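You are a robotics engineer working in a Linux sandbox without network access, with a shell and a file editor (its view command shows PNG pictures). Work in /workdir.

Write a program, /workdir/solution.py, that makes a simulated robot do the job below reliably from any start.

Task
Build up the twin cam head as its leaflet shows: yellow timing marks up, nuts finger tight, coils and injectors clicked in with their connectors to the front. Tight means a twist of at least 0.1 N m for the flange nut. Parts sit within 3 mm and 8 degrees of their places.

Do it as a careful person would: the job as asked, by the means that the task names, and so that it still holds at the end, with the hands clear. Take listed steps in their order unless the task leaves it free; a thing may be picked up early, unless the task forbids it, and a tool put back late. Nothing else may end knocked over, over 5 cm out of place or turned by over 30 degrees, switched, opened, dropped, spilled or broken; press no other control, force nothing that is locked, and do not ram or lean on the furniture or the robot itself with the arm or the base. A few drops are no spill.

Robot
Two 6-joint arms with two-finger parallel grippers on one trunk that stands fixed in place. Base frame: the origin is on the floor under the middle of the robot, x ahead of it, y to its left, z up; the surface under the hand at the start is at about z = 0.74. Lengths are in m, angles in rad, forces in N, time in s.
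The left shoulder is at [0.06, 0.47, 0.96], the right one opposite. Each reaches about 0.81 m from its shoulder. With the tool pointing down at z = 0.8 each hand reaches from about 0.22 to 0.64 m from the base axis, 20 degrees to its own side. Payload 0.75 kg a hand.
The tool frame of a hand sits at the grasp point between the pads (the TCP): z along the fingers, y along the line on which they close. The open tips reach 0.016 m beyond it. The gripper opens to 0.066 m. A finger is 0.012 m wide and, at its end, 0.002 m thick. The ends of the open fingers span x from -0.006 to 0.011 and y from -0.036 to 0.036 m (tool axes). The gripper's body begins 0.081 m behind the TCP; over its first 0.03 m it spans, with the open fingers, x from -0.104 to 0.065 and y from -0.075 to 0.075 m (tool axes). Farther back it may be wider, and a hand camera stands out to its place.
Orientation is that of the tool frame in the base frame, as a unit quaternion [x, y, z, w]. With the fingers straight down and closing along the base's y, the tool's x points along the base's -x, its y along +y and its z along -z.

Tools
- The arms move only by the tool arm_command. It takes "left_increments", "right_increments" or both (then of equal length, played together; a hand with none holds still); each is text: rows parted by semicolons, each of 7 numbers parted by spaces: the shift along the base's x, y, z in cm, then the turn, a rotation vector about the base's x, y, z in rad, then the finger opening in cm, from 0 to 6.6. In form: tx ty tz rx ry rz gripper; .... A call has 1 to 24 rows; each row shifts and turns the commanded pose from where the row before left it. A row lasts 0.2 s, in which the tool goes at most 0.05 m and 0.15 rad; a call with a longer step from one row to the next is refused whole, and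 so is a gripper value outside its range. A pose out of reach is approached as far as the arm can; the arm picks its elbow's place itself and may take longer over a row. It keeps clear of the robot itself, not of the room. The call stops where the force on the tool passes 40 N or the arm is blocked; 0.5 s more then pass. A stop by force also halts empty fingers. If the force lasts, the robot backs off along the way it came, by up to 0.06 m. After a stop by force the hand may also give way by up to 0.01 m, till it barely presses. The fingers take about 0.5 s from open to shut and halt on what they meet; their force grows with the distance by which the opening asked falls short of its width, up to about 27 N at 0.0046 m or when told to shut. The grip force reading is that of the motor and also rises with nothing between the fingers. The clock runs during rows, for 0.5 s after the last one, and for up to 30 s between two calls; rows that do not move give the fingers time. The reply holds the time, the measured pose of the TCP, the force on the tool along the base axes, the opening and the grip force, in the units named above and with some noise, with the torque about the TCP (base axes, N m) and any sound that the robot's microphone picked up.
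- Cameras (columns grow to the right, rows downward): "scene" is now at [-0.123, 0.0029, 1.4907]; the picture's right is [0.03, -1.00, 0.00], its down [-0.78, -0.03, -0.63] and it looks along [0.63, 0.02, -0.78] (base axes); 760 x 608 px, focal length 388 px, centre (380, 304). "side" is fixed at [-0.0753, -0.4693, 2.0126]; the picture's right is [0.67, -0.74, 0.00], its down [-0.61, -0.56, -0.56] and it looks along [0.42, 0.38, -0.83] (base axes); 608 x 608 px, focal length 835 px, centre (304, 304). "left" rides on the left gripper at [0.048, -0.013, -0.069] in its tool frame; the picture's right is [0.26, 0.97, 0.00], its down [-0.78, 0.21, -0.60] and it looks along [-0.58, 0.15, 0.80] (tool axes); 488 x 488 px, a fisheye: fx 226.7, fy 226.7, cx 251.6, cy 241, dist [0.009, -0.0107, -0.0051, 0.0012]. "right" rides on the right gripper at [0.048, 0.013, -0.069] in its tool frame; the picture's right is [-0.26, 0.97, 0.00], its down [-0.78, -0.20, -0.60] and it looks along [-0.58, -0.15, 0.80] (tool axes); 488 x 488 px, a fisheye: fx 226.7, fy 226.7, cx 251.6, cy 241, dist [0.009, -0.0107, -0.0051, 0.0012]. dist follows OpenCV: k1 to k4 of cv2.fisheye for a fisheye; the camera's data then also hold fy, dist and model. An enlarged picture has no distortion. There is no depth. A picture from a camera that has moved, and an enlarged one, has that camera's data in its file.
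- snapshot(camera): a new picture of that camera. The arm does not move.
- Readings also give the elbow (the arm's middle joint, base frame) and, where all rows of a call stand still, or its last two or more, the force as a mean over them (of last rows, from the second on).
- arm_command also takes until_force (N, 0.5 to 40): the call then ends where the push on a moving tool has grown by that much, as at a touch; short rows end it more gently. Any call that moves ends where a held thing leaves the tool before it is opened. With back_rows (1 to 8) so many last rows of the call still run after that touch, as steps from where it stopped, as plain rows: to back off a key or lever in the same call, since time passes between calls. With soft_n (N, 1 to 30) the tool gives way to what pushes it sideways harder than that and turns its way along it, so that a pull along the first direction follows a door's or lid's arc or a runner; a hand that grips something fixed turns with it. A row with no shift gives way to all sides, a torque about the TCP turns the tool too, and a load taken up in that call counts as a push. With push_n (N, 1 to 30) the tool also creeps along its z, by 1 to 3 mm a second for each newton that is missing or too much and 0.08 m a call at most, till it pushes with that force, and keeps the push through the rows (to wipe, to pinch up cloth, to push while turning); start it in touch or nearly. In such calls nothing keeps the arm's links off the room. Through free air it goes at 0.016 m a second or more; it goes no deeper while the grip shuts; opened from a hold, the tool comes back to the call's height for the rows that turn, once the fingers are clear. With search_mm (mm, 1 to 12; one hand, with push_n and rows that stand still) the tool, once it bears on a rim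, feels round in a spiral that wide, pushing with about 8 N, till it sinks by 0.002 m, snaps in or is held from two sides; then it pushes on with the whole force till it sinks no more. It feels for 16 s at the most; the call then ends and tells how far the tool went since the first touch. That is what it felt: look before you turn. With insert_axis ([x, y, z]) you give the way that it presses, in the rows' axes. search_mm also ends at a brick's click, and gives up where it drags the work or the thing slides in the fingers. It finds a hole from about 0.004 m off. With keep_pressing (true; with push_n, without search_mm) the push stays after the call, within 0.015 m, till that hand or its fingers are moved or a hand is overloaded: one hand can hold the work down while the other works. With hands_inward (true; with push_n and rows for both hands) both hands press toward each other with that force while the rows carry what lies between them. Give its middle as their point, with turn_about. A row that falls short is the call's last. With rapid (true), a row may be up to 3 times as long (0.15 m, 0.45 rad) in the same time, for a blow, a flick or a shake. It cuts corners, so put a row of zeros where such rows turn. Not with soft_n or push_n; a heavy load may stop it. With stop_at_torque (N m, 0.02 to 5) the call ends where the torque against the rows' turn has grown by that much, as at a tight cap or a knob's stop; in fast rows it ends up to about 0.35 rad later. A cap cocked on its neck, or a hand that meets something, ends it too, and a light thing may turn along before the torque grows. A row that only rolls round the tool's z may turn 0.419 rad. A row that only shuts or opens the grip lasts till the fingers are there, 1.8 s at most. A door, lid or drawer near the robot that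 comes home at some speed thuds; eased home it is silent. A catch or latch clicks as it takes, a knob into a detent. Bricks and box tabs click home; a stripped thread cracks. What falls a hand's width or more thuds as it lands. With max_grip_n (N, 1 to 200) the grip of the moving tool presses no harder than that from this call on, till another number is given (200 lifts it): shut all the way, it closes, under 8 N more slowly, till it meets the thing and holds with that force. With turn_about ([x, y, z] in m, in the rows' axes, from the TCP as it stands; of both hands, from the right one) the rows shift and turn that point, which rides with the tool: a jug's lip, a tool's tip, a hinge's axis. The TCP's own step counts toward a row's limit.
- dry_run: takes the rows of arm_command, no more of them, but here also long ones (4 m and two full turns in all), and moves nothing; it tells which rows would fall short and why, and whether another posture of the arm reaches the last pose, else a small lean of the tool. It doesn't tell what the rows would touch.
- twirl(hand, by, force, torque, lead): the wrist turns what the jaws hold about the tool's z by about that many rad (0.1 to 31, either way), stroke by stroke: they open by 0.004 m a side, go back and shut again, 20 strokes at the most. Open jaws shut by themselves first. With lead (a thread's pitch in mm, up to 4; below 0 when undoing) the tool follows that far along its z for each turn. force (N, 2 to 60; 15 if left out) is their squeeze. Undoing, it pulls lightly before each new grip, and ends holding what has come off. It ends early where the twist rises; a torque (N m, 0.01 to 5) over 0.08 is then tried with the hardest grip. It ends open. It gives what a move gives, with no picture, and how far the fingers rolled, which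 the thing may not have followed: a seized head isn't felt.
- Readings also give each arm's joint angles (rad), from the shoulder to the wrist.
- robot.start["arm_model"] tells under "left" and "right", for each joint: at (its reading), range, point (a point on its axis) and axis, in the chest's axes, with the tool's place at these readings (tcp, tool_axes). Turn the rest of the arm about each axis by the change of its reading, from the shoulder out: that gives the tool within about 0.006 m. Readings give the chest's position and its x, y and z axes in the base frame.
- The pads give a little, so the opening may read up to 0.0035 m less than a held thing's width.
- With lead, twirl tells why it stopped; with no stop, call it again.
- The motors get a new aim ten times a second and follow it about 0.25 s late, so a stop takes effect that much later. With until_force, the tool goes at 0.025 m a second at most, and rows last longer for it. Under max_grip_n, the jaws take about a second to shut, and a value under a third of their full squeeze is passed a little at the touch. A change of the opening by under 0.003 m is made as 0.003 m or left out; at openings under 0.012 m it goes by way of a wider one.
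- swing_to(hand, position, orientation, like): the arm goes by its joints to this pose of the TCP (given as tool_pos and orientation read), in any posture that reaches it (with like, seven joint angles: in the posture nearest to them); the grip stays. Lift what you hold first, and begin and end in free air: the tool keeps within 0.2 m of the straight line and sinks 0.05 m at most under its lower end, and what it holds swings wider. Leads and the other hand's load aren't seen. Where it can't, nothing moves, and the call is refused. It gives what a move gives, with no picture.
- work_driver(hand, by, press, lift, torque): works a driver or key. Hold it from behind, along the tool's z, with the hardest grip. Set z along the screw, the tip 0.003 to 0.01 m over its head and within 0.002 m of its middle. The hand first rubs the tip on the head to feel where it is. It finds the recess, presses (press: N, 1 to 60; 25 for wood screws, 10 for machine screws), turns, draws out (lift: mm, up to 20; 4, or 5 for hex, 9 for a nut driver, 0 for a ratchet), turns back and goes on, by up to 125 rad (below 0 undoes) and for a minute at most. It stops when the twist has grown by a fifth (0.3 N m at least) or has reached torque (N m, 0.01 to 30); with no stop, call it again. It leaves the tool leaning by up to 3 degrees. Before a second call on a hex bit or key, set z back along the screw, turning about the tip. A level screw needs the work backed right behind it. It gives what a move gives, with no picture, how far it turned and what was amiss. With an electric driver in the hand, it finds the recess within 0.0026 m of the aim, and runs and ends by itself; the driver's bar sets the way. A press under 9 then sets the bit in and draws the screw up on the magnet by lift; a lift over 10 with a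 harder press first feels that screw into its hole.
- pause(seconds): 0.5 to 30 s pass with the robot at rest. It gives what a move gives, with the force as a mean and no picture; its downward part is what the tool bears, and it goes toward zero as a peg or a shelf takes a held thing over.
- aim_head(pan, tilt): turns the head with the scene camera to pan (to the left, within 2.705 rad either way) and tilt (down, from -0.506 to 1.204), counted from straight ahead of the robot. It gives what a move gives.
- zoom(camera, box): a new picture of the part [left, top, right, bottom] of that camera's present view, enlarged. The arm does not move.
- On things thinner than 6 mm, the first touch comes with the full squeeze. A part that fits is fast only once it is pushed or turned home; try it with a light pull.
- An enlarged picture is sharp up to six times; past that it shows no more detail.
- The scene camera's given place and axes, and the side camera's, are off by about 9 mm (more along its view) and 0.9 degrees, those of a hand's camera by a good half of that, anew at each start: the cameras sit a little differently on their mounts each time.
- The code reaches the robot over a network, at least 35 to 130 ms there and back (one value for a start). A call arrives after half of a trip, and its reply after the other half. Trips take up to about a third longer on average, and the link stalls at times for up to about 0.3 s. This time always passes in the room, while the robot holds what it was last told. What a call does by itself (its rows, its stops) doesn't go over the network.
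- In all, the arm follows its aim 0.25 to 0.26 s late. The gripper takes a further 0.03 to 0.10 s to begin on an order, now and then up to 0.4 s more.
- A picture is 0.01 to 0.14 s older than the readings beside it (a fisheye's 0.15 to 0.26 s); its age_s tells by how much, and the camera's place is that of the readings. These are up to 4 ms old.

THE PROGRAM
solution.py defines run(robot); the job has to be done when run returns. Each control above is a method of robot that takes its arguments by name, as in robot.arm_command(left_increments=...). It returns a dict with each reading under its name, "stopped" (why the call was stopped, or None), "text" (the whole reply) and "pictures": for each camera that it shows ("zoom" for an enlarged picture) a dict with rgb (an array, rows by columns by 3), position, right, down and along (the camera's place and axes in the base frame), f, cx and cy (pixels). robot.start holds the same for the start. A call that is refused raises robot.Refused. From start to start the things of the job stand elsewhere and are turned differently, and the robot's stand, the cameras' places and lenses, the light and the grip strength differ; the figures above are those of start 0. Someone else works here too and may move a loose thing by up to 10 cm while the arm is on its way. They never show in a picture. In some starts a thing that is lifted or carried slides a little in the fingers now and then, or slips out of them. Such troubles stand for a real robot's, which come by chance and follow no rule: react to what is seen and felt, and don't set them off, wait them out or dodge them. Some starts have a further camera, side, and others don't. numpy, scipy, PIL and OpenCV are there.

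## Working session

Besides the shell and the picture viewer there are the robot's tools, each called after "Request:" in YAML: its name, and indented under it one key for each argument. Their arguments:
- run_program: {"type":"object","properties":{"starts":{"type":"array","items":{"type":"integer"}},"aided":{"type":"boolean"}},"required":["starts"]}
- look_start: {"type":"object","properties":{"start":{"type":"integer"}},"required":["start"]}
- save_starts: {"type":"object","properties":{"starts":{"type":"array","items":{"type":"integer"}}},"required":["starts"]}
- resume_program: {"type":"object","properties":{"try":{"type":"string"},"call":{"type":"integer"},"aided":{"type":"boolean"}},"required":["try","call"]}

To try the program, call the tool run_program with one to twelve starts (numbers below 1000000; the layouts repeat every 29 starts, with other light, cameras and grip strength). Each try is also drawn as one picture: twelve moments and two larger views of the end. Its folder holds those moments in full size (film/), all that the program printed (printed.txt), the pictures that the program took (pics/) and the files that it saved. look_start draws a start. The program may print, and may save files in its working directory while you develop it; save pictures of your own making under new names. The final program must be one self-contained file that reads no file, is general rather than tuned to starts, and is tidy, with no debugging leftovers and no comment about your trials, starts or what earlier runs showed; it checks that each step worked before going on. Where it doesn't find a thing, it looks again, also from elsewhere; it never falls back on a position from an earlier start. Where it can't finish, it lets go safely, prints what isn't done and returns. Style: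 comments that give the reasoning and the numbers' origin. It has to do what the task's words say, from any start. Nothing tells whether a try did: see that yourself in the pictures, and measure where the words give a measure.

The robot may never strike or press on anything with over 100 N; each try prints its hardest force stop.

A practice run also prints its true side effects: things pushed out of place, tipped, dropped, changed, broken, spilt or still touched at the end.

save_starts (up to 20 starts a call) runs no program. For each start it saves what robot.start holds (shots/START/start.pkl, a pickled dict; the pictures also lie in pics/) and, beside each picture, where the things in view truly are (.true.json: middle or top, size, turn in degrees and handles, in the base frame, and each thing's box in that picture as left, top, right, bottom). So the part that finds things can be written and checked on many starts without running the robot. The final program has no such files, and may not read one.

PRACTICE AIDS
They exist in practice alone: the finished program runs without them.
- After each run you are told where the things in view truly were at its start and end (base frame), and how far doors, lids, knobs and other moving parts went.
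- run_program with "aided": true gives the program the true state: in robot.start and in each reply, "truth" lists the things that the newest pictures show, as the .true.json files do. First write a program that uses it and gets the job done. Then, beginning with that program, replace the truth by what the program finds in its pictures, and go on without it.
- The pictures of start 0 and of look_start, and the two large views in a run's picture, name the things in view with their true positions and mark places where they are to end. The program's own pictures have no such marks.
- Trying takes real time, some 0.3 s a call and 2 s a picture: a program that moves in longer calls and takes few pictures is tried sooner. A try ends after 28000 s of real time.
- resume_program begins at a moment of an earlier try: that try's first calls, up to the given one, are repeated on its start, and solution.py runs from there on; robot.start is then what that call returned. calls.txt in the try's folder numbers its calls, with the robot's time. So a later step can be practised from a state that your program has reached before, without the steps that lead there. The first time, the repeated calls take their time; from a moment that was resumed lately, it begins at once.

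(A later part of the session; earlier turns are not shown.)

```bash
cd /workdir && cat src/j_job.py src/z_run.py
```

```text
# ---------------------------------------------------------------- the job

class Job(Cell):
    """The leaflet's steps.  The head is within the left arm's reach only, so the right one fetches."""

    @property
    def area(self):
        """The kit lies round the head.  Farther off stands other work, with nuts of its own."""
        return self.head.T[:3, 3], 660

    def survey(self):
        """Find the kit with the scene camera; if something is missing, look again from another angle."""
        self.park(self.left, self.right)
        for pan, tilt in ((0, 0.85), (0.15, 0.75), (-0.15, 0.95)):
            self.scene = Scene(self.robot, pan, tilt)
            try:
                return self.find_kit(self.scene.tiles())
            except Trouble as trouble:
                log(trouble)
                missing = trouble
        raise missing

    def find_kit(self, tiles):
        views, self.things = [view for view, _ in tiles], []
        self.head, tray, stand, cradle = fixtures = [
            Body(name, np.eye(4), shape()) for name, shape in
            (("head", head_shape), ("tray", tray_shape), ("stand", stand_shape), ("cradle", cradle_shape))]
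        self.tappets = [Tappet(shift(x, y, 2.8), tray) for x in (28, -28) for y in (-78, -26, 26, 78)]
        self.injectors = [Injector(shift(0, y, 66.4), stand) for y in (82, 36)]
        self.coils = [Coil(shift(0, y, 109.2), stand) for y in (-18, -78)]
        self.camshafts = [Camshaft(shift(x, 0, 33.4), cradle) for x in (-32, 32)]
        stock = self.tappets + self.injectors + self.coils + self.camshafts
        for k, fixture in enumerate(fixtures):
            bodies = [fixture] + [part for part in stock if part.parent is fixture]
            plans = [Plan(view, middle, 360, 2) for view, middle in tiles]
            if not any(locate(plans, bodies, rests, self.things, 3, up=3 if k else 8) > 0.62
                       for rests in np.array_split(standing(3), 15)):
                raise Trouble(f"the {fixture.name} is nowhere to be seen")
            self.things += bodies
            q = self.scene.level(views, fixtures[:k + 1], self.things)
            log('level', fixture.name, '%.2f' % q, six(to_six(fixture.T)))
        for part in stock:
            part.attach(None)
        Fit(views, stock, {part: part.lying for part in stock}, self.things, (3, 2, 1.5, 1))
        for part in self.injectors + self.coils:
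            part.socket = part.T[:3, 3]
        self.marks = list(self.things)
        self.bridges, self.nuts = [Bridge(), Bridge()], [Nut() for _ in STUDS]
        for parts, step, yaws in ((self.bridges, 3, standing(3, 180)), (self.nuts, 1.2, standing(15, 60))):
            plans = [Plan(view, middle, 330, step) for view, middle in tiles]
            for part in parts:
                if locate(plans, [part], yaws, self.things, area=self.area) < part.plain - 0.05:
                    raise Trouble(f"a {part.name} is nowhere to be seen")
                log('found', part.name, six(to_six(shift(595, 125, 740) @ inv(self.head.T) @ part.T)))
                self.things.append(part)
        for shaft in self.camshafts:
            red, _, blue = views[1].colours(views[1].project(shaft.T[:3, 3] + 8 * Z))
            shaft.side = 1 if red > blue else -1       # blue goes to the inlet's side, red to the exhaust's
            log('band', red, blue)
        for parts in (self.camshafts, self.bridges, self.nuts):     # the near ones lie in the way of the far ones
            parts.sort(key=lambda part: part.centre[0])

    def calibrate(self):
        """Teach each arm where its hand truly is, from its camera's views of the kit."""
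        head = self.head.T[:3, 3]
        sights = {self.left: ((-145, 205, 190, -20, 15), (-65, 95, 190, -30, 35), (5, 25, 190, -45, 45)),
                  self.right: ((-175, -375, 190, 20, 20), (-75, -225, 190, 45, 35), (-55, -375, 160, 15, 25))}
        for arm, poses in sights.items():
            if find_camera_mount(arm).quality() < 0.7:
                raise Trouble(f"the {arm.side} camera does not show the fingers")
            arm.opening, good = 36, 0
            for *offset, azimuth, tilt in poses * 2:
                arm.go(pose(head + offset, aim(azimuth * DEG, tilt * DEG)))
                before = arm.hand.T
                fit = sight(arm, self.marks, arm.snapshot())
                log('sight', fit and round(fit.quality(), 2), six(difference(arm.hand.T, before)))
                if fit:
                    arm.seen(fit.covariance[arm.hand])
                    good += 1
                if good == 3:
                    break
            else:
                raise Trouble(f"the {arm.side} camera does not show the kit")
            self.park(arm)

    # -- the steps

    def fit_tappet(self, tappet, seat):
        """It is let go when 10 mm deep, and slides down the rest of its 13 mm."""
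        arm = self.left
        if not tappet.placed:
            self.take(tappet, [shift(z=2) @ seat], tappet.fit)
            seat = shift(z=-2) @ self.best_turn(arm, tappet, shift(z=2) @ seat, inv(tappet.T))[0]
            self.put_in(arm, shift(z=13) @ seat, np.zeros(3), 9.5, tappet.gripped)
            tappet.placed = True
            self.let_go(arm, 35)
            arm.go(within_reach(arm, shift(z=20) @ arm.hand.T), pace=10)
        self.check_seated(arm, tappet, seat, (0.3, 0.3, 3, 0.02, 0.02, 0.001))

    def fit_camshaft(self, shaft, seat):
        arm = self.left
        if not shaft.placed:
            self.take(shaft, [seat], shaft.fit)
            self.lay_in(shaft, seat)
            shaft.placed = True
            self.let_go(arm, 33)
        self.check_seated(arm, shaft, seat, (1, 1, 2, 0.01, 0.05, 0.01))
        self.park(arm)
        if not shaft.agrees(self.scene.view(apply(seat, 122 * Y), 80)):     # its tail fits either way up
            shaft.T, shaft.placed = seat @ turn(np.pi * Y), False
            raise Trouble("the camshaft's timing mark is not up")

    def lay_in(self, shaft, seat):
        """Its flat tail meets its slot 14.5 mm above the saddles, with 2 mm of play, and 7 mm above them
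        its thrust collars have as much between the bearing walls.  It is lined up before each."""
        arm, ends = self.left, np.array([(0, -115, 0), (0, 95, 0)])

        def lower(heights, highest, within):
            for height in heights:
                arm.go(shift(z=height) @ seat @ inv(shaft.T), pace=4, free=height > 16)
                log('   lower', height, six(difference(shaft.world, seat)), arm.force)
                misses = apply(shaft.world, ends) - apply(seat, ends)
                if misses[:, 2].max() < highest and np.abs(misses[:, :2]).max() < within:
                    break
            return misses[:, 2].max() < highest

        travel(arm, shift(z=42) @ seat @ inv(shaft.T), self.others())
        for _ in range(5):
            self.look(arm, shaft, shaft.gripped)
            lower((32, 25, 22, 19, 20, 19), 23, 1.2)
            if lower((10, 9, 8), 12.5, 1.0) and lower((1, -1), 3, 2):
                return
            arm.go(shift(z=30) @ seat @ inv(shaft.T), pace=4, free=False)
        raise Trouble("the camshaft does not go in")

    def fit_bridge(self, bridge, seat):
        arm, rise = self.left, STUD_TIP - SADDLE
        if not bridge.placed:
            self.take(bridge, [seat], bridge.fit)
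            seat = self.best_turn(arm, bridge, seat, inv(bridge.T))[0]
            self.put_in(arm, shift(z=rise) @ seat, np.array([(-70, 0, 0), (70, 0, 0)]), rise - 2, bridge.gripped)
            bridge.placed = True
            self.let_go(arm, 28)
        self.check_seated(arm, bridge, seat, (1, 1, 2, 0.01, 0.02, 0.01))

    def plan_strokes(self, nut, seat):
        """The fingers' tilt, and the longest swing round the stud that the arm then manages with ease.
        Closing fingers turn a nut on by the 15 degrees that bring its flats in line, so a swing of 45
        degrees takes it from flat to flat."""
        arm, plans = self.left, []
        near = [b for b in self.others(nut) if np.linalg.norm(b.T[:3, 3] - seat[:3, 3]) < 200]
        for swing, tilt in itertools.product((45, 105), range(20, 57, 2)):
            hands = [shift(z=z) @ seat @ turn(a * swing * DEG * Z) @ nut_grasp(tilt) for a, z in ((-0.5, 0), (0, 8), (0.5, 8))]
            least = min(ease(arm, T) for T in hands)
            if least > 0:
                room = min(clearance(apply(T, hand_points(arm, 28)), near, 3) for T in hands)
                plans.append((min(least, 0.7) + swing / 400 * (least > 0.45) - (room < 1.5) - tilt / 2000, tilt, swing * DEG))
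        if not plans:
            raise Trouble("a stud is out of reach")
        log(' strokes', max(plans)[:2], max(plans)[2] / DEG)
        return max(plans)[1:]

    def fit_nut(self, nut, started):
        arm, foot = self.left, started[:3, 3] - NUT_TRAVEL * Z
        seat = pose(foot, rot(arm.kinematics.bearing(foot) * Z))
        tilt, swing = self.plan_strokes(nut, seat)
        if nut.placed:
            nut.placed = self.inspect(arm, nut, nut.T, (0.3, 0.3, 2.5, 0.003, 0.003, 0.25))
            if not nut.placed:
                raise Trouble("the nut is not on its stud")
            nut.T = pose(foot + np.clip(nut.T[2, 3] - foot[2], 0, NUT_TRAVEL) * Z, nut.T[:3, :3])
            start = shift(z=nut.T[2, 3] - foot[2]) @ seat @ turn(swing / 2 * Z) @ nut_grasp(tilt)
            arm.opening = 28
            travel(arm, within_reach(arm, backed(start, 20)), self.others())
            arm.go(backed(start, 8), pace=6)
            arm.sink(np.zeros(3), start[:3, 3], 1.3, back=unit(backed(start, 1)[:3, 3] - start[:3, 3]), tries=5)
        else:
            self.take(nut, [], [nut_grasp(min(tilt, 54))])
            self.start_nut(nut, seat)
        try:
            self.run_down(nut, seat, nut_grasp(tilt), swing)
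        finally:
            self.let_go(arm, 28)

    def start_nut(self, nut, seat):
        """Its chamfer takes the stud's tip 2 mm deep, before the threads meet."""
        arm, started = self.left, shift(z=NUT_TRAVEL) @ seat
        self.put_in(arm, shift(z=2) @ started, np.zeros(3), 1.0, nut.gripped, within=0.6)
        arm.slide(nut.T[:3, 3], (0, 0, -2), free=False)
        self.look(arm, nut, nut.gripped)
        miss = difference(nut.world, started)
        log('  ON?', six(miss))
        if not -0.9 < miss[2] < 1.3 or np.linalg.norm(miss[:2]) > 2.5:
            arm.go(shift(z=14) @ arm.hand.T, pace=5, free=False)
            raise Trouble("the nut is not on its stud")
        nut.attach(None)
        arm.held, nut.placed, nut.T = None, True, started

    def run_down(self, nut, seat, grasp, swing):
        """Turn the nut, stroke by stroke, till it is down and stays put while the fingers are dragged
        round its corners.  That takes about 0.2 N m, and forces them apart by up to 2 mm."""
        arm, foot, middle = self.left, seat[:3, 3], yaw_of(seat)
        height, unseen, seen, stuck, last, bias = nut.T[2, 3] - foot[2], 0.0, None, 0, False, np.zeros(3)
        for count in range(90):
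            # The last strokes end at two angles in turn: a nut that follows them can't look unmoved.
            last = last or height < 0.5
            angle = wrap(azimuth_of(arm.hand.T) - middle) + swing / 2 - 14 * DEG * (last and count % 2)
            while angle > 5 * DEG and ease(arm, about(foot, -angle) @ arm.hand.T) < -0.2:
                angle -= 3 * DEG
            arm.orbit(arm.hand.T, foot, -angle, PITCH * angle / (2 * np.pi), free=False, opening=0, push=np.r_[-Z, 0, 0, 0])
            if not NUT_FLATS - 3.5 < arm.width < NUT_FLATS + 3:     # it measures 15 mm across its corners
                raise Trouble("the fingers missed the nut")
            forced, drop, yaw = arm.width > NUT_FLATS, PITCH * (angle + 15 * DEG) / (2 * np.pi), azimuth_of(arm.hand.T)
            height, unseen = max(height - drop, 0), unseen + drop
            nut.T = pose(foot + height * Z, rot(yaw * Z))
            log('  stroke %.0f w %.1f h %.1f' % (angle / DEG, arm.width, height), 't', arm.reply['t'], end=' ')
            if height < 1.0:
                swing = 45 * DEG
            goal = shift(z=height) @ seat @ turn(swing / 2 * Z) @ grasp
            back = wrap(middle - azimuth_of(arm.hand.T)) + swing / 2
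            arm.orbit(about(foot, -back) @ shift(*bias) @ goal, foot, back, opening=28)
            bias = np.clip(bias - 0.4 * (arm.hand.T - goal)[:3, 3], -2, 2)
            log('back', (arm.hand.T - goal)[:3, 3])
            if unseen > PITCH or forced or last:
                unseen = 0.0
                if self.look(arm, nut, (0.3, 0.3, 0.7, 0.003, 0.003, 0.25)) < 0.35:
                    raise Trouble("the nut is not on its stud")
                height = max(height + np.clip(nut.T[2, 3] - foot[2] - 0.3 - height, -0.7, 0.7), 0)     # it looks 0.3 mm too high
                last = (last or forced) and height < 1.2
                unmoved = last and seen is not None and abs(wrap(yaw_of(nut.T) - seen, 60 * DEG)) < 5 * DEG
                stuck, seen = (stuck + 1) * unmoved, yaw_of(nut.T)
                log('   height %.2f seen %.2f yaw %.0f' % (height, nut.T[2, 3] - foot[2], seen / DEG), stuck, nut_truth(self, arm, foot))
                goal = shift(z=height) @ seat @ turn(swing / 2 * Z) @ grasp
                if stuck == 2:
                    log('  TIGHT')
                    return
            for _ in range(3):
                if np.linalg.norm((goal - arm.hand.T)[:3, 3]) > 1.8:
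                    arm.slide(np.zeros(3), (goal - arm.hand.T)[:3, 3], upright=1)
        raise Trouble("the nut does not get tight")

    def click_in(self, part, seat):
        """Push an injector or a coil down its bore till it is heard to snap in: first while holding it, and
        since it slides through the pads at about 20 N, then on its top."""
        arm, mouth, doubts = self.left, shift(z=part.depth) @ seat, (0.5, 0.5, 3, 0.01, 0.01, 0.05)
        if not part.placed:
            self.take(part, [mouth, seat], part.fit)
            # Its dark tip shows well against the bench, but not against the bore.
            travel(arm, shift(-105, 155, 67 + part.length) @ self.head.T @ inv(part.T), self.others())
            self.look(arm, part, part.gripped)
            self.put_in(arm, mouth, -part.length * Z, min(part.depth - 4, 19), (0.3, 0.1, 0.3, 0.002, 0.002, 0.005), within=0.5)
            part.placed, arm.heard = True, ""
            for short in (14, 3, -1):
                if part.world[2, 3] > seat[2, 3] + short + 1:
                    arm.go(shift(z=short) @ seat @ inv(part.T), pace=6, free=False)
                    log('   deeper', six(difference(part.world, seat)), arm.force)
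            arm.snap_in(apply(part.T, -40 * Z), (8, 13, 17, 20))
            self.let_go(arm, part.opening - 2)
        self.check_seated(arm, part, seat, doubts, proud=6)
        if "snap" not in arm.heard:
            self.push_down(arm, part, (5, 10, 15, 19, 22, 25, 27, 29, 29))
            self.check_seated(arm, part, seat, doubts)
        if "snap" not in arm.heard:
            raise Trouble(f"the {part.name} did not click")
        arm.heard = ""

    # -- the whole

    def steps(self):
        """What is to be done with which part, and where on the head, in the leaflet's order."""
        steps = [(self.fit_tappet, part, (*bore, DECK - 13)) for part, bore in zip(self.tappets, BORES)]
        steps += [(self.fit_camshaft, part, (45 * part.side, 0, SADDLE)) for part in self.camshafts]
        steps += [(self.fit_bridge, part, (0, y, SADDLE)) for part, y in zip(self.bridges, (-95, 95))]
        steps += [(self.fit_nut, part, (*stud, SADDLE + BRIDGE_HEIGHT + NUT_TRAVEL)) for part, stud in zip(self.nuts, STUDS)]
        for parts, places, rim in ((self.injectors, PORTS, BOSS_TOP), (self.coils, WELLS, WELL_TOP)):
            steps += [(self.click_in, part, (*place, rim + part.length - part.depth)) for part, place in zip(parts, places)]
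        return [(step, part, self.head.T @ shift(*place)) for step, part, place in steps]

    def do(self, step, part, seat):
        """Try a step again and again, each time from what is then to be seen."""
        for attempt in range(10):
            log('=====', step.__name__, apply(inv(self.head.T), seat[:3, 3]).round(), 'attempt', attempt, 't', max(self.left.reply['t'], self.right.reply['t']), 'call', self.robot.n)
            try:
                self.free_hands(keep=part if attempt % 2 else None)
                if attempt == 0:
                    self.take_stock()
                if attempt == 4:        # perhaps something else has been moved, and is in the way
                    self.take_stock()
                if not part.placed and part is not self.left.held and (attempt or part not in self.marks):
                    self.find(part)
                return step(part, seat)
            except (Trouble, self.robot.Refused) as trouble:
                log('TROUBLE', trouble, truth_of(self, part))
                print(f"Setback: {trouble}.")
                if part.fallen and np.linalg.norm((part.centre - apply(seat, part.middle))[:2]) < 12:
                    part.T, part.placed, part.fallen = seat, True, False        # it may have dropped into its seat
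                elif not (part.fallen or part.placed or part.parent):
                    part.misses.append(part.centre)
        raise Trouble(f"the {part.name} could not be fitted")

    def free_hands(self, keep=None):
        """Let go of what is in its seat and put down the rest; the left hand may keep one part."""
        for arm in (self.left, self.right):
            if arm.held and arm.held.placed:
                self.let_go(arm, arm.held.opening - 2)
            elif arm.held and not (arm.held is keep and arm is self.left):
                arm.go(within_reach(arm, shift(z=20) @ arm.hand.T), pace=6, free=False)
                self.put_down(arm)

    def leave(self):
        """End with the hands empty and clear.  What can't be put down properly is lowered onto whatever is below."""
        for action in (self.free_hands, self.lower_and_release, lambda: self.park(self.left, self.right)):
            try:
                action()
            except (Trouble, self.robot.Refused) as trouble:
                print(f"Setback: {trouble}.")

    def lower_and_release(self):
        for arm in (self.left, self.right):
            if arm.held:
                for _ in range(40):
                    before = arm.hand.T[2, 3]
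                    if not arm.slide(np.zeros(3), (0, 0, -6), upright=1, free=False) or before - arm.hand.T[2, 3] < 1:
                        break
                self.let_go(arm, arm.held.opening)


def run(robot):
    job, todo = Job(robot), None
    try:
        job.survey()
        job.calibrate()
        todo = job.steps()
        while todo:
            job.do(*todo[0])
            todo.pop(0)
    except (Trouble, robot.Refused) as trouble:
        print(f"Stopped: {trouble}.")
    job.leave()
    if todo == []:
        print("The head is built.")
    else:
        print("Not done:", ", ".join(part.name for _, part, _ in todo) if todo else "all of the job")
```

```bash
cd /workdir && cat src/i_cell.py
```

```text
# ---------------------------------------------------------------- handling

def backed(hand, by):
    """The hand drawn back from a grasp: upwards as far as the fingers' faces let it."""
    return shift(*by * unit(Z - hand[2, 1] * hand[:3, 1])) @ hand


class Cell:
    """The two arms, the scene camera and all that is known to stand on the bench."""

    def __init__(self, robot):
        self.robot = robot
        self.left, self.right = Arm(robot, "left"), Arm(robot, "right")
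        self.scene = None
        self.things = []        # everything that a hand must keep clear of
        self.marks = []         # those of them whose places are sure enough to steer by

    def others(self, *parts):
        return [b for b in self.things if b not in parts and b.parent is None]

    def parts(self):
        return [b for b in self.things if isinstance(b, Part)]

    def mark(self, part, sure):
        self.marks = [b for b in self.marks if b is not part] + [part] * sure

    def park(self, *arms):
        """To the side, where the arm hides nothing of the kit and is out of the other's way."""
        for arm in arms:
            side = 1 if arm is self.left else -1
            goal = pose((280, side * 440, 930), aim(-side * 10 * DEG))
            if np.linalg.norm(difference(goal, arm.hand.T)[:3]) > 40:
                travel(arm, goal, self.others())

    # -- choosing poses

    def merit(self, arm, hand, opening, obstacles, rise=30):
        """1 for a pose that is easy to reach and has 4 mm of room, less for a worse one."""
        askew = abs(wrap(arm.kinematics.bearing(hand[:3, 3]) - azimuth_of(hand)))
        if askew > 140 * DEG:
            return -9.0
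        least = min(ease(arm, hand), ease(arm, shift(z=rise) @ hand))
        if least > 0:
            room = clearance(apply(hand, hand_points(arm, opening)), obstacles, 4) / 4
            least = least * room if room > 0 else room
        return least - 0.1 * askew

    def merit_at(self, arm, part, T, grasp, narrower=0):
        near = [b for b in self.others(part) if np.linalg.norm(b.T[:3, 3] - T[:3, 3]) < 330]
        return self.merit(arm, T @ grasp, part.opening - 3 - narrower, near + [Body("", T, part.shape)])

    def best_turn(self, arm, part, T, grasp):
        """The best of the ways to have the part at T in this grasp, and its merit."""
        merits = [self.merit_at(arm, part, T @ S, grasp) for S in part.turns]
        return T @ part.turns[np.argmax(merits)], max(merits)

    def best_grasp(self, arm, part, places, grasps):
        """The grasp that serves best at all these places of the part; earlier ones are preferred."""
        best, choice = -np.inf, None
        for k, grasp in enumerate(grasps):
            worst = np.inf
            for T in places:
                if worst > best:
                    worst = min(worst, self.best_turn(arm, part, T, grasp)[1] - 0.15 * k / len(grasps))
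            if worst > best:
                best, choice = worst, grasp
        if grasps: log(' grasp', part.name, arm.side, 'merit %.2f' % best, 'tool', choice[:3, 2], choice[:3, 3])
        return choice, best

    def free_spot(self, arm, part):
        """A spot on the bench with room for the part: from the right hand about equally near both shoulders,
        from the left hand near its own, where it tilts the farthest either way."""
        middle = np.array((340, 0) if arm is self.right else (390, 340))
        spots = sorted(itertools.product(range(-60, 81, 20), range(-80, 81, 20)), key=np.linalg.norm)
        points, others = skin(Body("", part.on_bench(turn(part.stage_yaw * Z)), part.shape)), self.others(part)
        return max(middle + spots, key=lambda spot: clearance(points + (*spot, 0), others, 45, bench=False))

    def resting(self, arm, part, grasp, spot):
        """How to put down a part in this grasp: as nearly upright as the hand can, or else on its side with its top
        away from the arm, whence it is the easiest to right.  Returns the degrees still amiss, and the pose."""
        keel, options = part.keel(grasp), []
        for lean, sign, off in itertools.product(part.leans, (1, -1), range(-180, 180, 20)):
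            if part.falls and lean > 45:
                yaw, amiss = arm.kinematics.bearing(np.r_[spot, 0]) + np.pi * (sign < 0), abs(off)
            else:
                yaw, amiss = part.stage_yaw + yaw_of(keel), abs(wrap(off, 360 / len(part.turns)))
            T = part.on_bench(turn((yaw + off * DEG) * Z) @ turn(part.pitch * X) @ turn(sign * lean * DEG * Y) @ inv(keel), spot)
            if lean == 0 and part.socket is not None:
                T = pose(part.socket + 6 * Z, T[:3, :3])
            if (lean or sign > 0) and (T @ grasp)[2, 2] < -0.5:
                options.append((lean + 0.3 * amiss, T))
        best = (np.inf, None)
        for amiss, T in sorted(options, key=lambda option: option[0]):
            if amiss < best[0] and (merit := self.merit_at(arm, part, T, grasp, part.narrower)) > 0.05:
                best = min(best, (amiss + 30 * (1 - merit), T), key=lambda option: option[0])
        return best

    def righting_move(self, part):
        """The arm and the grasp that get a part the farthest towards where the left hand can take it."""
        best = (np.inf, None, None)
        grasps = [grasp for grasp in part.righting_grasps() if (part.T @ grasp)[2, 2] < -0.55]
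        for arm in (self.left, self.right):
            spot = self.free_spot(arm, part)
            for grasp in grasps:
                merit = self.merit_at(arm, part, part.T, grasp)
                amiss = 30 * (1 - merit) + 200 * (merit < 0.05) + 0.2 * np.linalg.norm(grasp[:3, 3] - part.middle)
                if merit > -0.3 and amiss < best[0]:
                    amiss += self.resting(arm, part, grasp, spot)[0]
                    best = min(best, (amiss, arm, grasp), key=lambda option: option[0])
        if best[1] is None:
            raise Trouble(f"no hand can get at the {part.name}")
        log(' righting', part.name, best[1].side, '%.0f' % best[0], 'tool', (part.T @ best[2])[:3, 2], 'lean %.0f' % (lean_of(part.T) / DEG))
        return best[1:]

    # -- looking

    def look(self, arm, part, doubts):
        """Find the hand and the part anew in the hand's pictures.  Returns how well the part shows."""
        marks = [b for b in self.marks if b is not part]
        wide = arm.snapshot()
        sighted = sight(arm, marks, wide)
        span = 2 * wide.f * (part.reach + 22) / np.linalg.norm(part.centre - arm.camera.world[:3, 3])
        views = [wide] + ([arm.zoom(wide, wide.project(part.centre), span)] if span < 300 else [])
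        obstacles, believed, hand = arm.fingers + self.others(), part.T, arm.hand.T
        doubts = as_covariance(doubts)
        if not sighted and part is not arm.held:        # then the part takes up the hand's error too
            doubts = doubts + level_doubts(part.T, 2, 0)
        tie, doubts = likeliest(views[-1], part, doubts, obstacles)
        free = {part: doubts} | ({arm.hand: arm.calibration.doubt(arm.q) * 4} if sighted else {})
        fit = Fit(views, marks * bool(sighted) + [part], free, obstacles, (2, 1.5, 1, 1), {part: tie})
        show(fit, part.name)
        quality = fit.quality([part], views[-1])
        log('  look', part.name, 'marks', sighted and round(fit.quality(marks), 2), 'part %.2f %.2f' % (quality, fit.quality([part])), six(to_six(inv(believed) @ part.T)), 'hand', six(difference(arm.hand.T, hand)))
        if quality < 0.35:
            part.T = believed
        elif part is not arm.held:
            part.ground(wide)
        if sighted:
            arm.seen(fit.covariance[arm.hand])
        return quality

    def spot(self, part):
        """Check with the scene camera that the part is about where it was, and make its place exact."""
        view, believed, others = self.scene.view(part.centre, part.reach + 60), part.T, self.others(part)
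        doubts = level_doubts(part.T, 3, max(part.lying[5], 0.02) * (part.lying[5] > 0.001), 0.3)
        doubts += as_covariance((0, 0, 0, *part.lying[3:5], 0))
        cast_about(view, [part], part, doubts, others, blurs=(6, 3, 2), tries=1500)
        fit = Fit([view], [part], {part: doubts}, others, (4, 2.5, 1.5, 1, 1), {part: believed})
        show(fit, 'spot_' + part.name)
        log('  spot', part.name, '%.2f' % fit.quality(), six(difference(part.T, believed)))
        if fit.quality() < part.plain:
            part.T = believed
        return fit.quality() >= part.plain

    def take_stock(self):
        """Find the waiting parts that have been moved, and keep the picture to tell later changes by."""
        self.park(self.left, self.right)
        self.scene.compare()
        for part in self.parts():
            if not part.placed and self.scene.changed(skin(part)).mean() > 0.5:
                self.find(part)
        self.scene.earlier = self.scene.latest
        for part in self.parts():
            part.origin = part.centre

    def leads(self, part, others):
        """Views, each with guesses at the part's pose: where it was last seen, wherever the bench has changed,
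        and from a hand, which sees behind what hides it from the scene camera."""
        def guesses(plan, count):
            for rests, askew in attitudes:
                for T in proposals([plan], [part], rests, others, 1 if askew else count, self.area, 150):
                    yield T, askew

        last, attitudes, step = part.centre, part.attitudes(), min(1.5, part.reach / 9)
        yield self.scene.view(last, part.reach + 60), [(part.T, part.askew)]
        for middle, reach in sorted(self.scene.patches(), key=lambda patch: np.linalg.norm(patch[0] - last))[:6]:
            log('   patch', middle, '%.0f' % reach)
            if NEAREST - 30 < middle[0] < FARTHEST + 150 and 0.3 * part.reach < reach < 300:
                view = self.scene.view(middle, max(reach, part.reach) + 50)
                yield view, guesses(Plan(view, middle, reach + part.reach, step, lambda p: 0.2 + self.scene.changed(p)), 2)
        arm = self.left if last[1] > 0 else self.right
        over = within_reach(arm, pose((*last[:2], BENCH), aim(arm.kinematics.bearing(last), 30 * DEG)) @ shift(z=-220))
        if not arm.held and ease(arm, over) > 0:
            travel(arm, over, others)
            wide = arm.snapshot()
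            sight(arm, self.marks, wide)
            view = arm.zoom(wide, wide.project(last), 250)
            yield view, guesses(Plan(view, last, 130 + part.reach, step, lambda p: self.possible(p, others)), 3)

    def possible(self, points, others):
        """1 at the points where something may have come to lie: the scene camera sees a change, or nothing."""
        unseen = hidden(points.reshape(-1, 3), self.scene.camera.T[:3, 3], others).reshape(points.shape[:-1])
        return np.maximum(self.scene.changed(points), unseen)

    def find(self, part):
        """Make sure of a part's place, and search for it if it has fallen or is not where it was."""
        self.park(self.left, self.right)
        if not part.fallen and not part.missed() and self.spot(part):
            return
        self.mark(part, False)
        self.scene.compare()
        others, best = self.others(part), Trial(0, 0, part.T, part.askew)
        for view, guesses in self.leads(part, others):
            for guess, askew in guesses:
                trial = recognise(view, part, guess, askew, others)
                quality = trial.quality
                if np.linalg.norm(part.centre - part.origin) > 15:
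                    quality *= min(1, 0.4 + 0.8 * self.possible(skin(part), others).mean())
                log('   guess', part.name, '%.2f %.2f' % (trial.quality, quality), part.missed(), trial.askew, part.centre, 'lean %.0f' % (lean_of(part.T) / DEG))
                if quality > part.plain - 0.05:         # where it was missed before, it is only the last resort
                    best = max(best, trial._replace(quality=quality * 0.85 ** part.missed()), key=lambda trial: trial.quality)
                if best.T is trial.T: show(Fit([view], [part], {}, others, (1,)), 'find_' + part.name)
                if best.quality > part.plain + 0.22:
                    break
            part.T, part.askew = best.T, best.askew
            if best.quality > part.plain + 0.1:
                break
        log('  FOUND' if best.quality else '  not found', part.name, '%.2f' % best.quality, part.askew, part.centre, 'z', part.T[:3, 2], truth_of(self, part))
        if not best.quality:
            raise Trouble(f"the {part.name} is nowhere to be seen")
        part.fallen = False

    # -- picking and placing

    def pick(self, arm, part, grasp):
        """Take the part in this grasp and lift it clear, unless a close look shows that it lies otherwise."""
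        self.mark(part, False)
        arm.opening, planned = part.opening, part.T @ grasp
        travel(arm, backed(planned, 28), self.others())
        if self.look(arm, part, part.doubts(self.scene.camera.T[:3, 3])) < 0.4:
            raise Trouble(f"the {part.name} is not where it was")
        goal = part.T @ grasp
        if np.linalg.norm(difference(goal, planned) / np.repeat((8, 8 * DEG), 3)) > 1:
            return
        arm.go(backed(goal, 14), pace=8)
        arm.sink(np.zeros(3), goal[:3, 3], 1.3, back=unit(backed(goal, 1)[:3, 3] - goal[:3, 3]), tries=7)
        log('  at', six(difference(arm.hand.T, goal)))
        if np.linalg.norm(difference(arm.hand.T, goal)[:3]) > 3.5:
            self.let_go(arm, part.opening)
            raise Trouble(f"the fingers do not get to the {part.name}")
        arm.grip(0)
        log('  grip %.1f' % arm.width, six(difference(arm.hand.T, goal)), arm.reply[arm.side + '_grip_force'])
        if not min(part.widths) - 3.5 < arm.width < max(part.widths) + 1.5:     # the pads give up to 3.5 mm
            self.let_go(arm, part.opening)
            raise Trouble(f"the fingers missed the {part.name}")
        part.home = part.T
        part.attach(arm.hand)
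        part.T[1, 3] -= apply(part.T, grasp[:3, 3])[1]      # the fingers centre what they hold
        arm.held = part
        if part.weight:
            arm.bear(part.weight)
        arm.go(shift(z=25) @ arm.hand.T, pace=8, free=False)
        log('  lifted', six(difference(arm.hand.T, goal)), arm.force, 't', arm.reply['t'], 'call', self.robot.n)

    def let_go(self, arm, opening):
        """Open the fingers and draw them back."""
        part, arm.held = arm.held, None
        if part:
            if part.weight:
                arm.bear(0)
            part.attach(None)
        arm.grip(opening)
        arm.go(within_reach(arm, backed(arm.hand.T, 28)), pace=10)

    def set_down(self, arm, T):
        """Lower the held part to that pose on the bench, till it bears."""
        part = arm.held
        travel(arm, shift(z=14) @ T @ inv(part.T), self.others())
        self.look(arm, part, part.gripped)
        arm.go(shift(z=10) @ T @ inv(part.T), pace=8)
        for _ in range(8):
            before = part.world[2, 3]
            height = before - T[2, 3]
            arm.slide(part.T[:3, 3], (0, 0, -np.clip(height - 3, 3, 6)), upright=1, free=False)
            log('   lower', six(difference(part.world, T)), arm.force[2])
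            if before - part.world[2, 3] < 0.8:
                break
        if part.world[2, 3] - T[2, 3] > 9:      # the lowest thing, a nut, is 13 mm high
            raise Trouble(f"something is in the way of the {part.name}")

    def put_down(self, arm):
        """Put what the hand holds on the bench, or in its place in the stand, as nearly upright as it can."""
        part = arm.held
        if part.weight > 3:     # the shoulder can lift that much only nearer to itself
            arm.go(shift(x=min(0, 480 - part.centre[0]), z=10) @ arm.hand.T, pace=10)
        amiss, T = self.resting(arm, part, inv(part.T), self.free_spot(arm, part))
        if T is None:
            raise Trouble(f"there is no way to put the {part.name} down")
        log(' put down', part.name, '%.0f' % amiss, T[:3, 3], 'lean %.0f' % (lean_of(T) / DEG), 'tool', (T @ inv(part.T))[:3, 2])
        if part.socket is not None and lean_of(T) < 0.1:        # the stand's holes are 16 mm deep
            self.put_in(arm, shift(z=10) @ T, -part.length * Z, 7, part.gripped)
            T = shift(z=-6) @ T
        else:
            self.set_down(arm, T)
            T = pose((*part.world[:2, 3], T[2, 3]), T[:3, :3])
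        self.let_go(arm, part.opening - part.narrower * (lean_of(T) > 0.3))
        part.T, part.askew, part.fallen = T, False, lean_of(T) > 8 * DEG or part.socket is not None

    def take(self, part, places, grasps):
        """Get the part into the left hand, in a grasp that will also do at those places.  Where it can't, the
        right hand fetches the part, or a hand puts it down in a better way."""
        for moves in range(8):
            if part is self.left.held:
                return
            if self.best_grasp(self.left, part, [part.T], grasps)[1] > (0.1 if moves or not part.fetch else 0.6):
                grasp, _ = self.best_grasp(self.left, part, [*places, part.T], grasps)
                part.T = self.best_turn(self.left, part, part.T, grasp)[0]
                self.park(self.right)
                self.pick(self.left, part, grasp)
                continue
            spot = part.on_bench(turn(part.stage_yaw * Z) @ turn(part.pitch * X), self.free_spot(self.right, part))
            arm, (grasp, merit) = self.right, self.best_grasp(self.right, part, [part.T, spot], part.fetch)
            if merit > 0:
                part.T = self.best_turn(arm, part, part.T, grasp)[0]
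            else:
                arm, grasp = self.righting_move(part)
            self.park(self.right if arm is self.left else self.left)
            self.pick(arm, part, grasp)
            if arm.held:
                self.put_down(arm)
                self.find(part)
        raise Trouble(f"no hand can get at the {part.name}")

    def enter(self, arm, points, rims, depth, within):
        """Lower these points of the held part through these rims, that deep.  A part that stops
        short is lifted out again: pushing on would only skid it or wedge it."""
        part = arm.held
        local = apply(part.T, points)
        # A touch at the rim skids outwards, which leads in only from the near side.
        rims = rims - 0.25 * unit((arm.hand.T[:3, 3] - arm.kinematics.shoulder) * (1, 1, 0))
        arm.sink(local, rims, within, above=1.8)
        misses = np.reshape(rims - apply(arm.hand.T, local), (-1, 3))
        log('   poised', -misses.ravel())
        stuck = 0
        for _ in range(9):
            before = misses[:, 2].mean()
            if before > depth:
                return True
            if stuck > 2 or (stuck and before < 0.5):
                break
            if stuck:       # caught in the mouth, on an edge
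                arm.press(local.reshape(-1, 3).mean(0), 2 + stuck, 1.5 * stuck)
            else:
                misses[:, :2] *= 0.6
                misses[:, 2] = -min(max(4, 3.5 - before), max(depth + 2 - before, 3))
                arm.slide(local, misses, free=False)
            misses = np.reshape(rims - apply(arm.hand.T, local), (-1, 3))
            log('   press' if stuck else '   down', -misses.ravel(), arm.force[2])
            stuck = stuck + 1 if misses[:, 2].mean() < before + 0.7 else 0
        return misses[:, 2].mean() > depth

    def put_in(self, arm, mouth, points, depth, doubts, within=0.7):
        """Bring the held part to the pose where these points of it meet their rims, and on by that depth."""
        part = arm.held
        travel(arm, shift(z=14) @ mouth @ inv(part.T), self.others())
        for _ in range(4):
            self.look(arm, part, doubts)
            for height in (10, 8, 6):       # the shifts that follow leave the turn as it is
                arm.go(shift(z=height) @ mouth @ inv(part.T), pace=8)
                log('  go miss', six(difference(part.world, shift(z=height) @ mouth)))
                if np.linalg.norm(difference(part.world, mouth)[3:]) < 0.6 * DEG:
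                    break
            done = self.enter(arm, points, apply(mouth, points), depth, within)
            log('  ENTER', done, six(difference(part.world, mouth)), 'call', self.robot.n)
            if done:
                return
            arm.go(shift(z=14) @ mouth @ inv(part.T), pace=5, free=False)
        raise Trouble(f"the {part.name} does not go in")

    def push_down(self, arm, part, forces):
        """Press on the part's top with the shut fingertips."""
        bearing = arm.kinematics.bearing(part.top) / DEG
        goal = max((hold(part.top, tilt, bearing + turned) for turned in (0, -20, 20) for tilt in (32, 40, 24)),
                   key=lambda T: min(self.merit(arm, shift(z=4) @ T, 0, self.others()), 0.8))
        arm.opening = 0
        travel(arm, shift(z=10) @ goal, self.others())
        arm.sink(np.zeros(3), goal[:3, 3], 1.0, above=2)
        for _ in range(3):
            before = arm.hand.T[2, 3]
            arm.slide(np.zeros(3), (0, 0, -2.5), free=False)
            if before - arm.hand.T[2, 3] < 1:
                break
        arm.snap_in(4 * X, forces)
        arm.go(within_reach(arm, backed(arm.hand.T, 30)), pace=8, free=False)
        arm.grip(36)

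    def inspect(self, arm, part, T, doubts):
        """Whether the part shows near that pose: from where the hand is, or else from other sides."""
        for turned in (None, 0, 30, -30):
            part.T = T
            if turned is not None:
                azimuth = arm.kinematics.bearing(part.centre) + turned * DEG
                sights = [pose(part.top, aim(azimuth, tilt * DEG)) @ shift(z=-back) for back in (30, 50) for tilt in (35, 45, 25, 55)]
                arm.opening = 36
                travel(arm, max(sights, key=lambda T: min(self.merit(arm, T, 44, self.others(), 0), 0.6)), self.others())
            if np.linalg.norm(arm.hand.T[:3, 3] - part.top) < 80 and self.look(arm, part, doubts) > 0.4:
                return True
        return False

    def check_seated(self, arm, part, seat, doubts, proud=2.2):
        """Look that the part lies in its seat; from then on it serves as a mark.  One that has caught
        on the way down is given a push, and failing that it has to be picked up again."""
        for pushed in (False, True):
            if not self.inspect(arm, part, seat, doubts):
                break
            miss = difference(part.T, seat)
            log('  SEATED?', part.name, six(miss))
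            if np.linalg.norm(miss[:2]) < 2 and miss[2] < proud and np.linalg.norm(miss[3:]) < 6 * DEG:
                part.T = seat
                return self.mark(part, True)
            if pushed or np.linalg.norm(miss[:2]) > 2.5:
                break
            self.push_down(arm, part, (4, 7))
        part.placed = False
        raise Trouble(f"the {part.name} is not in its seat")
```

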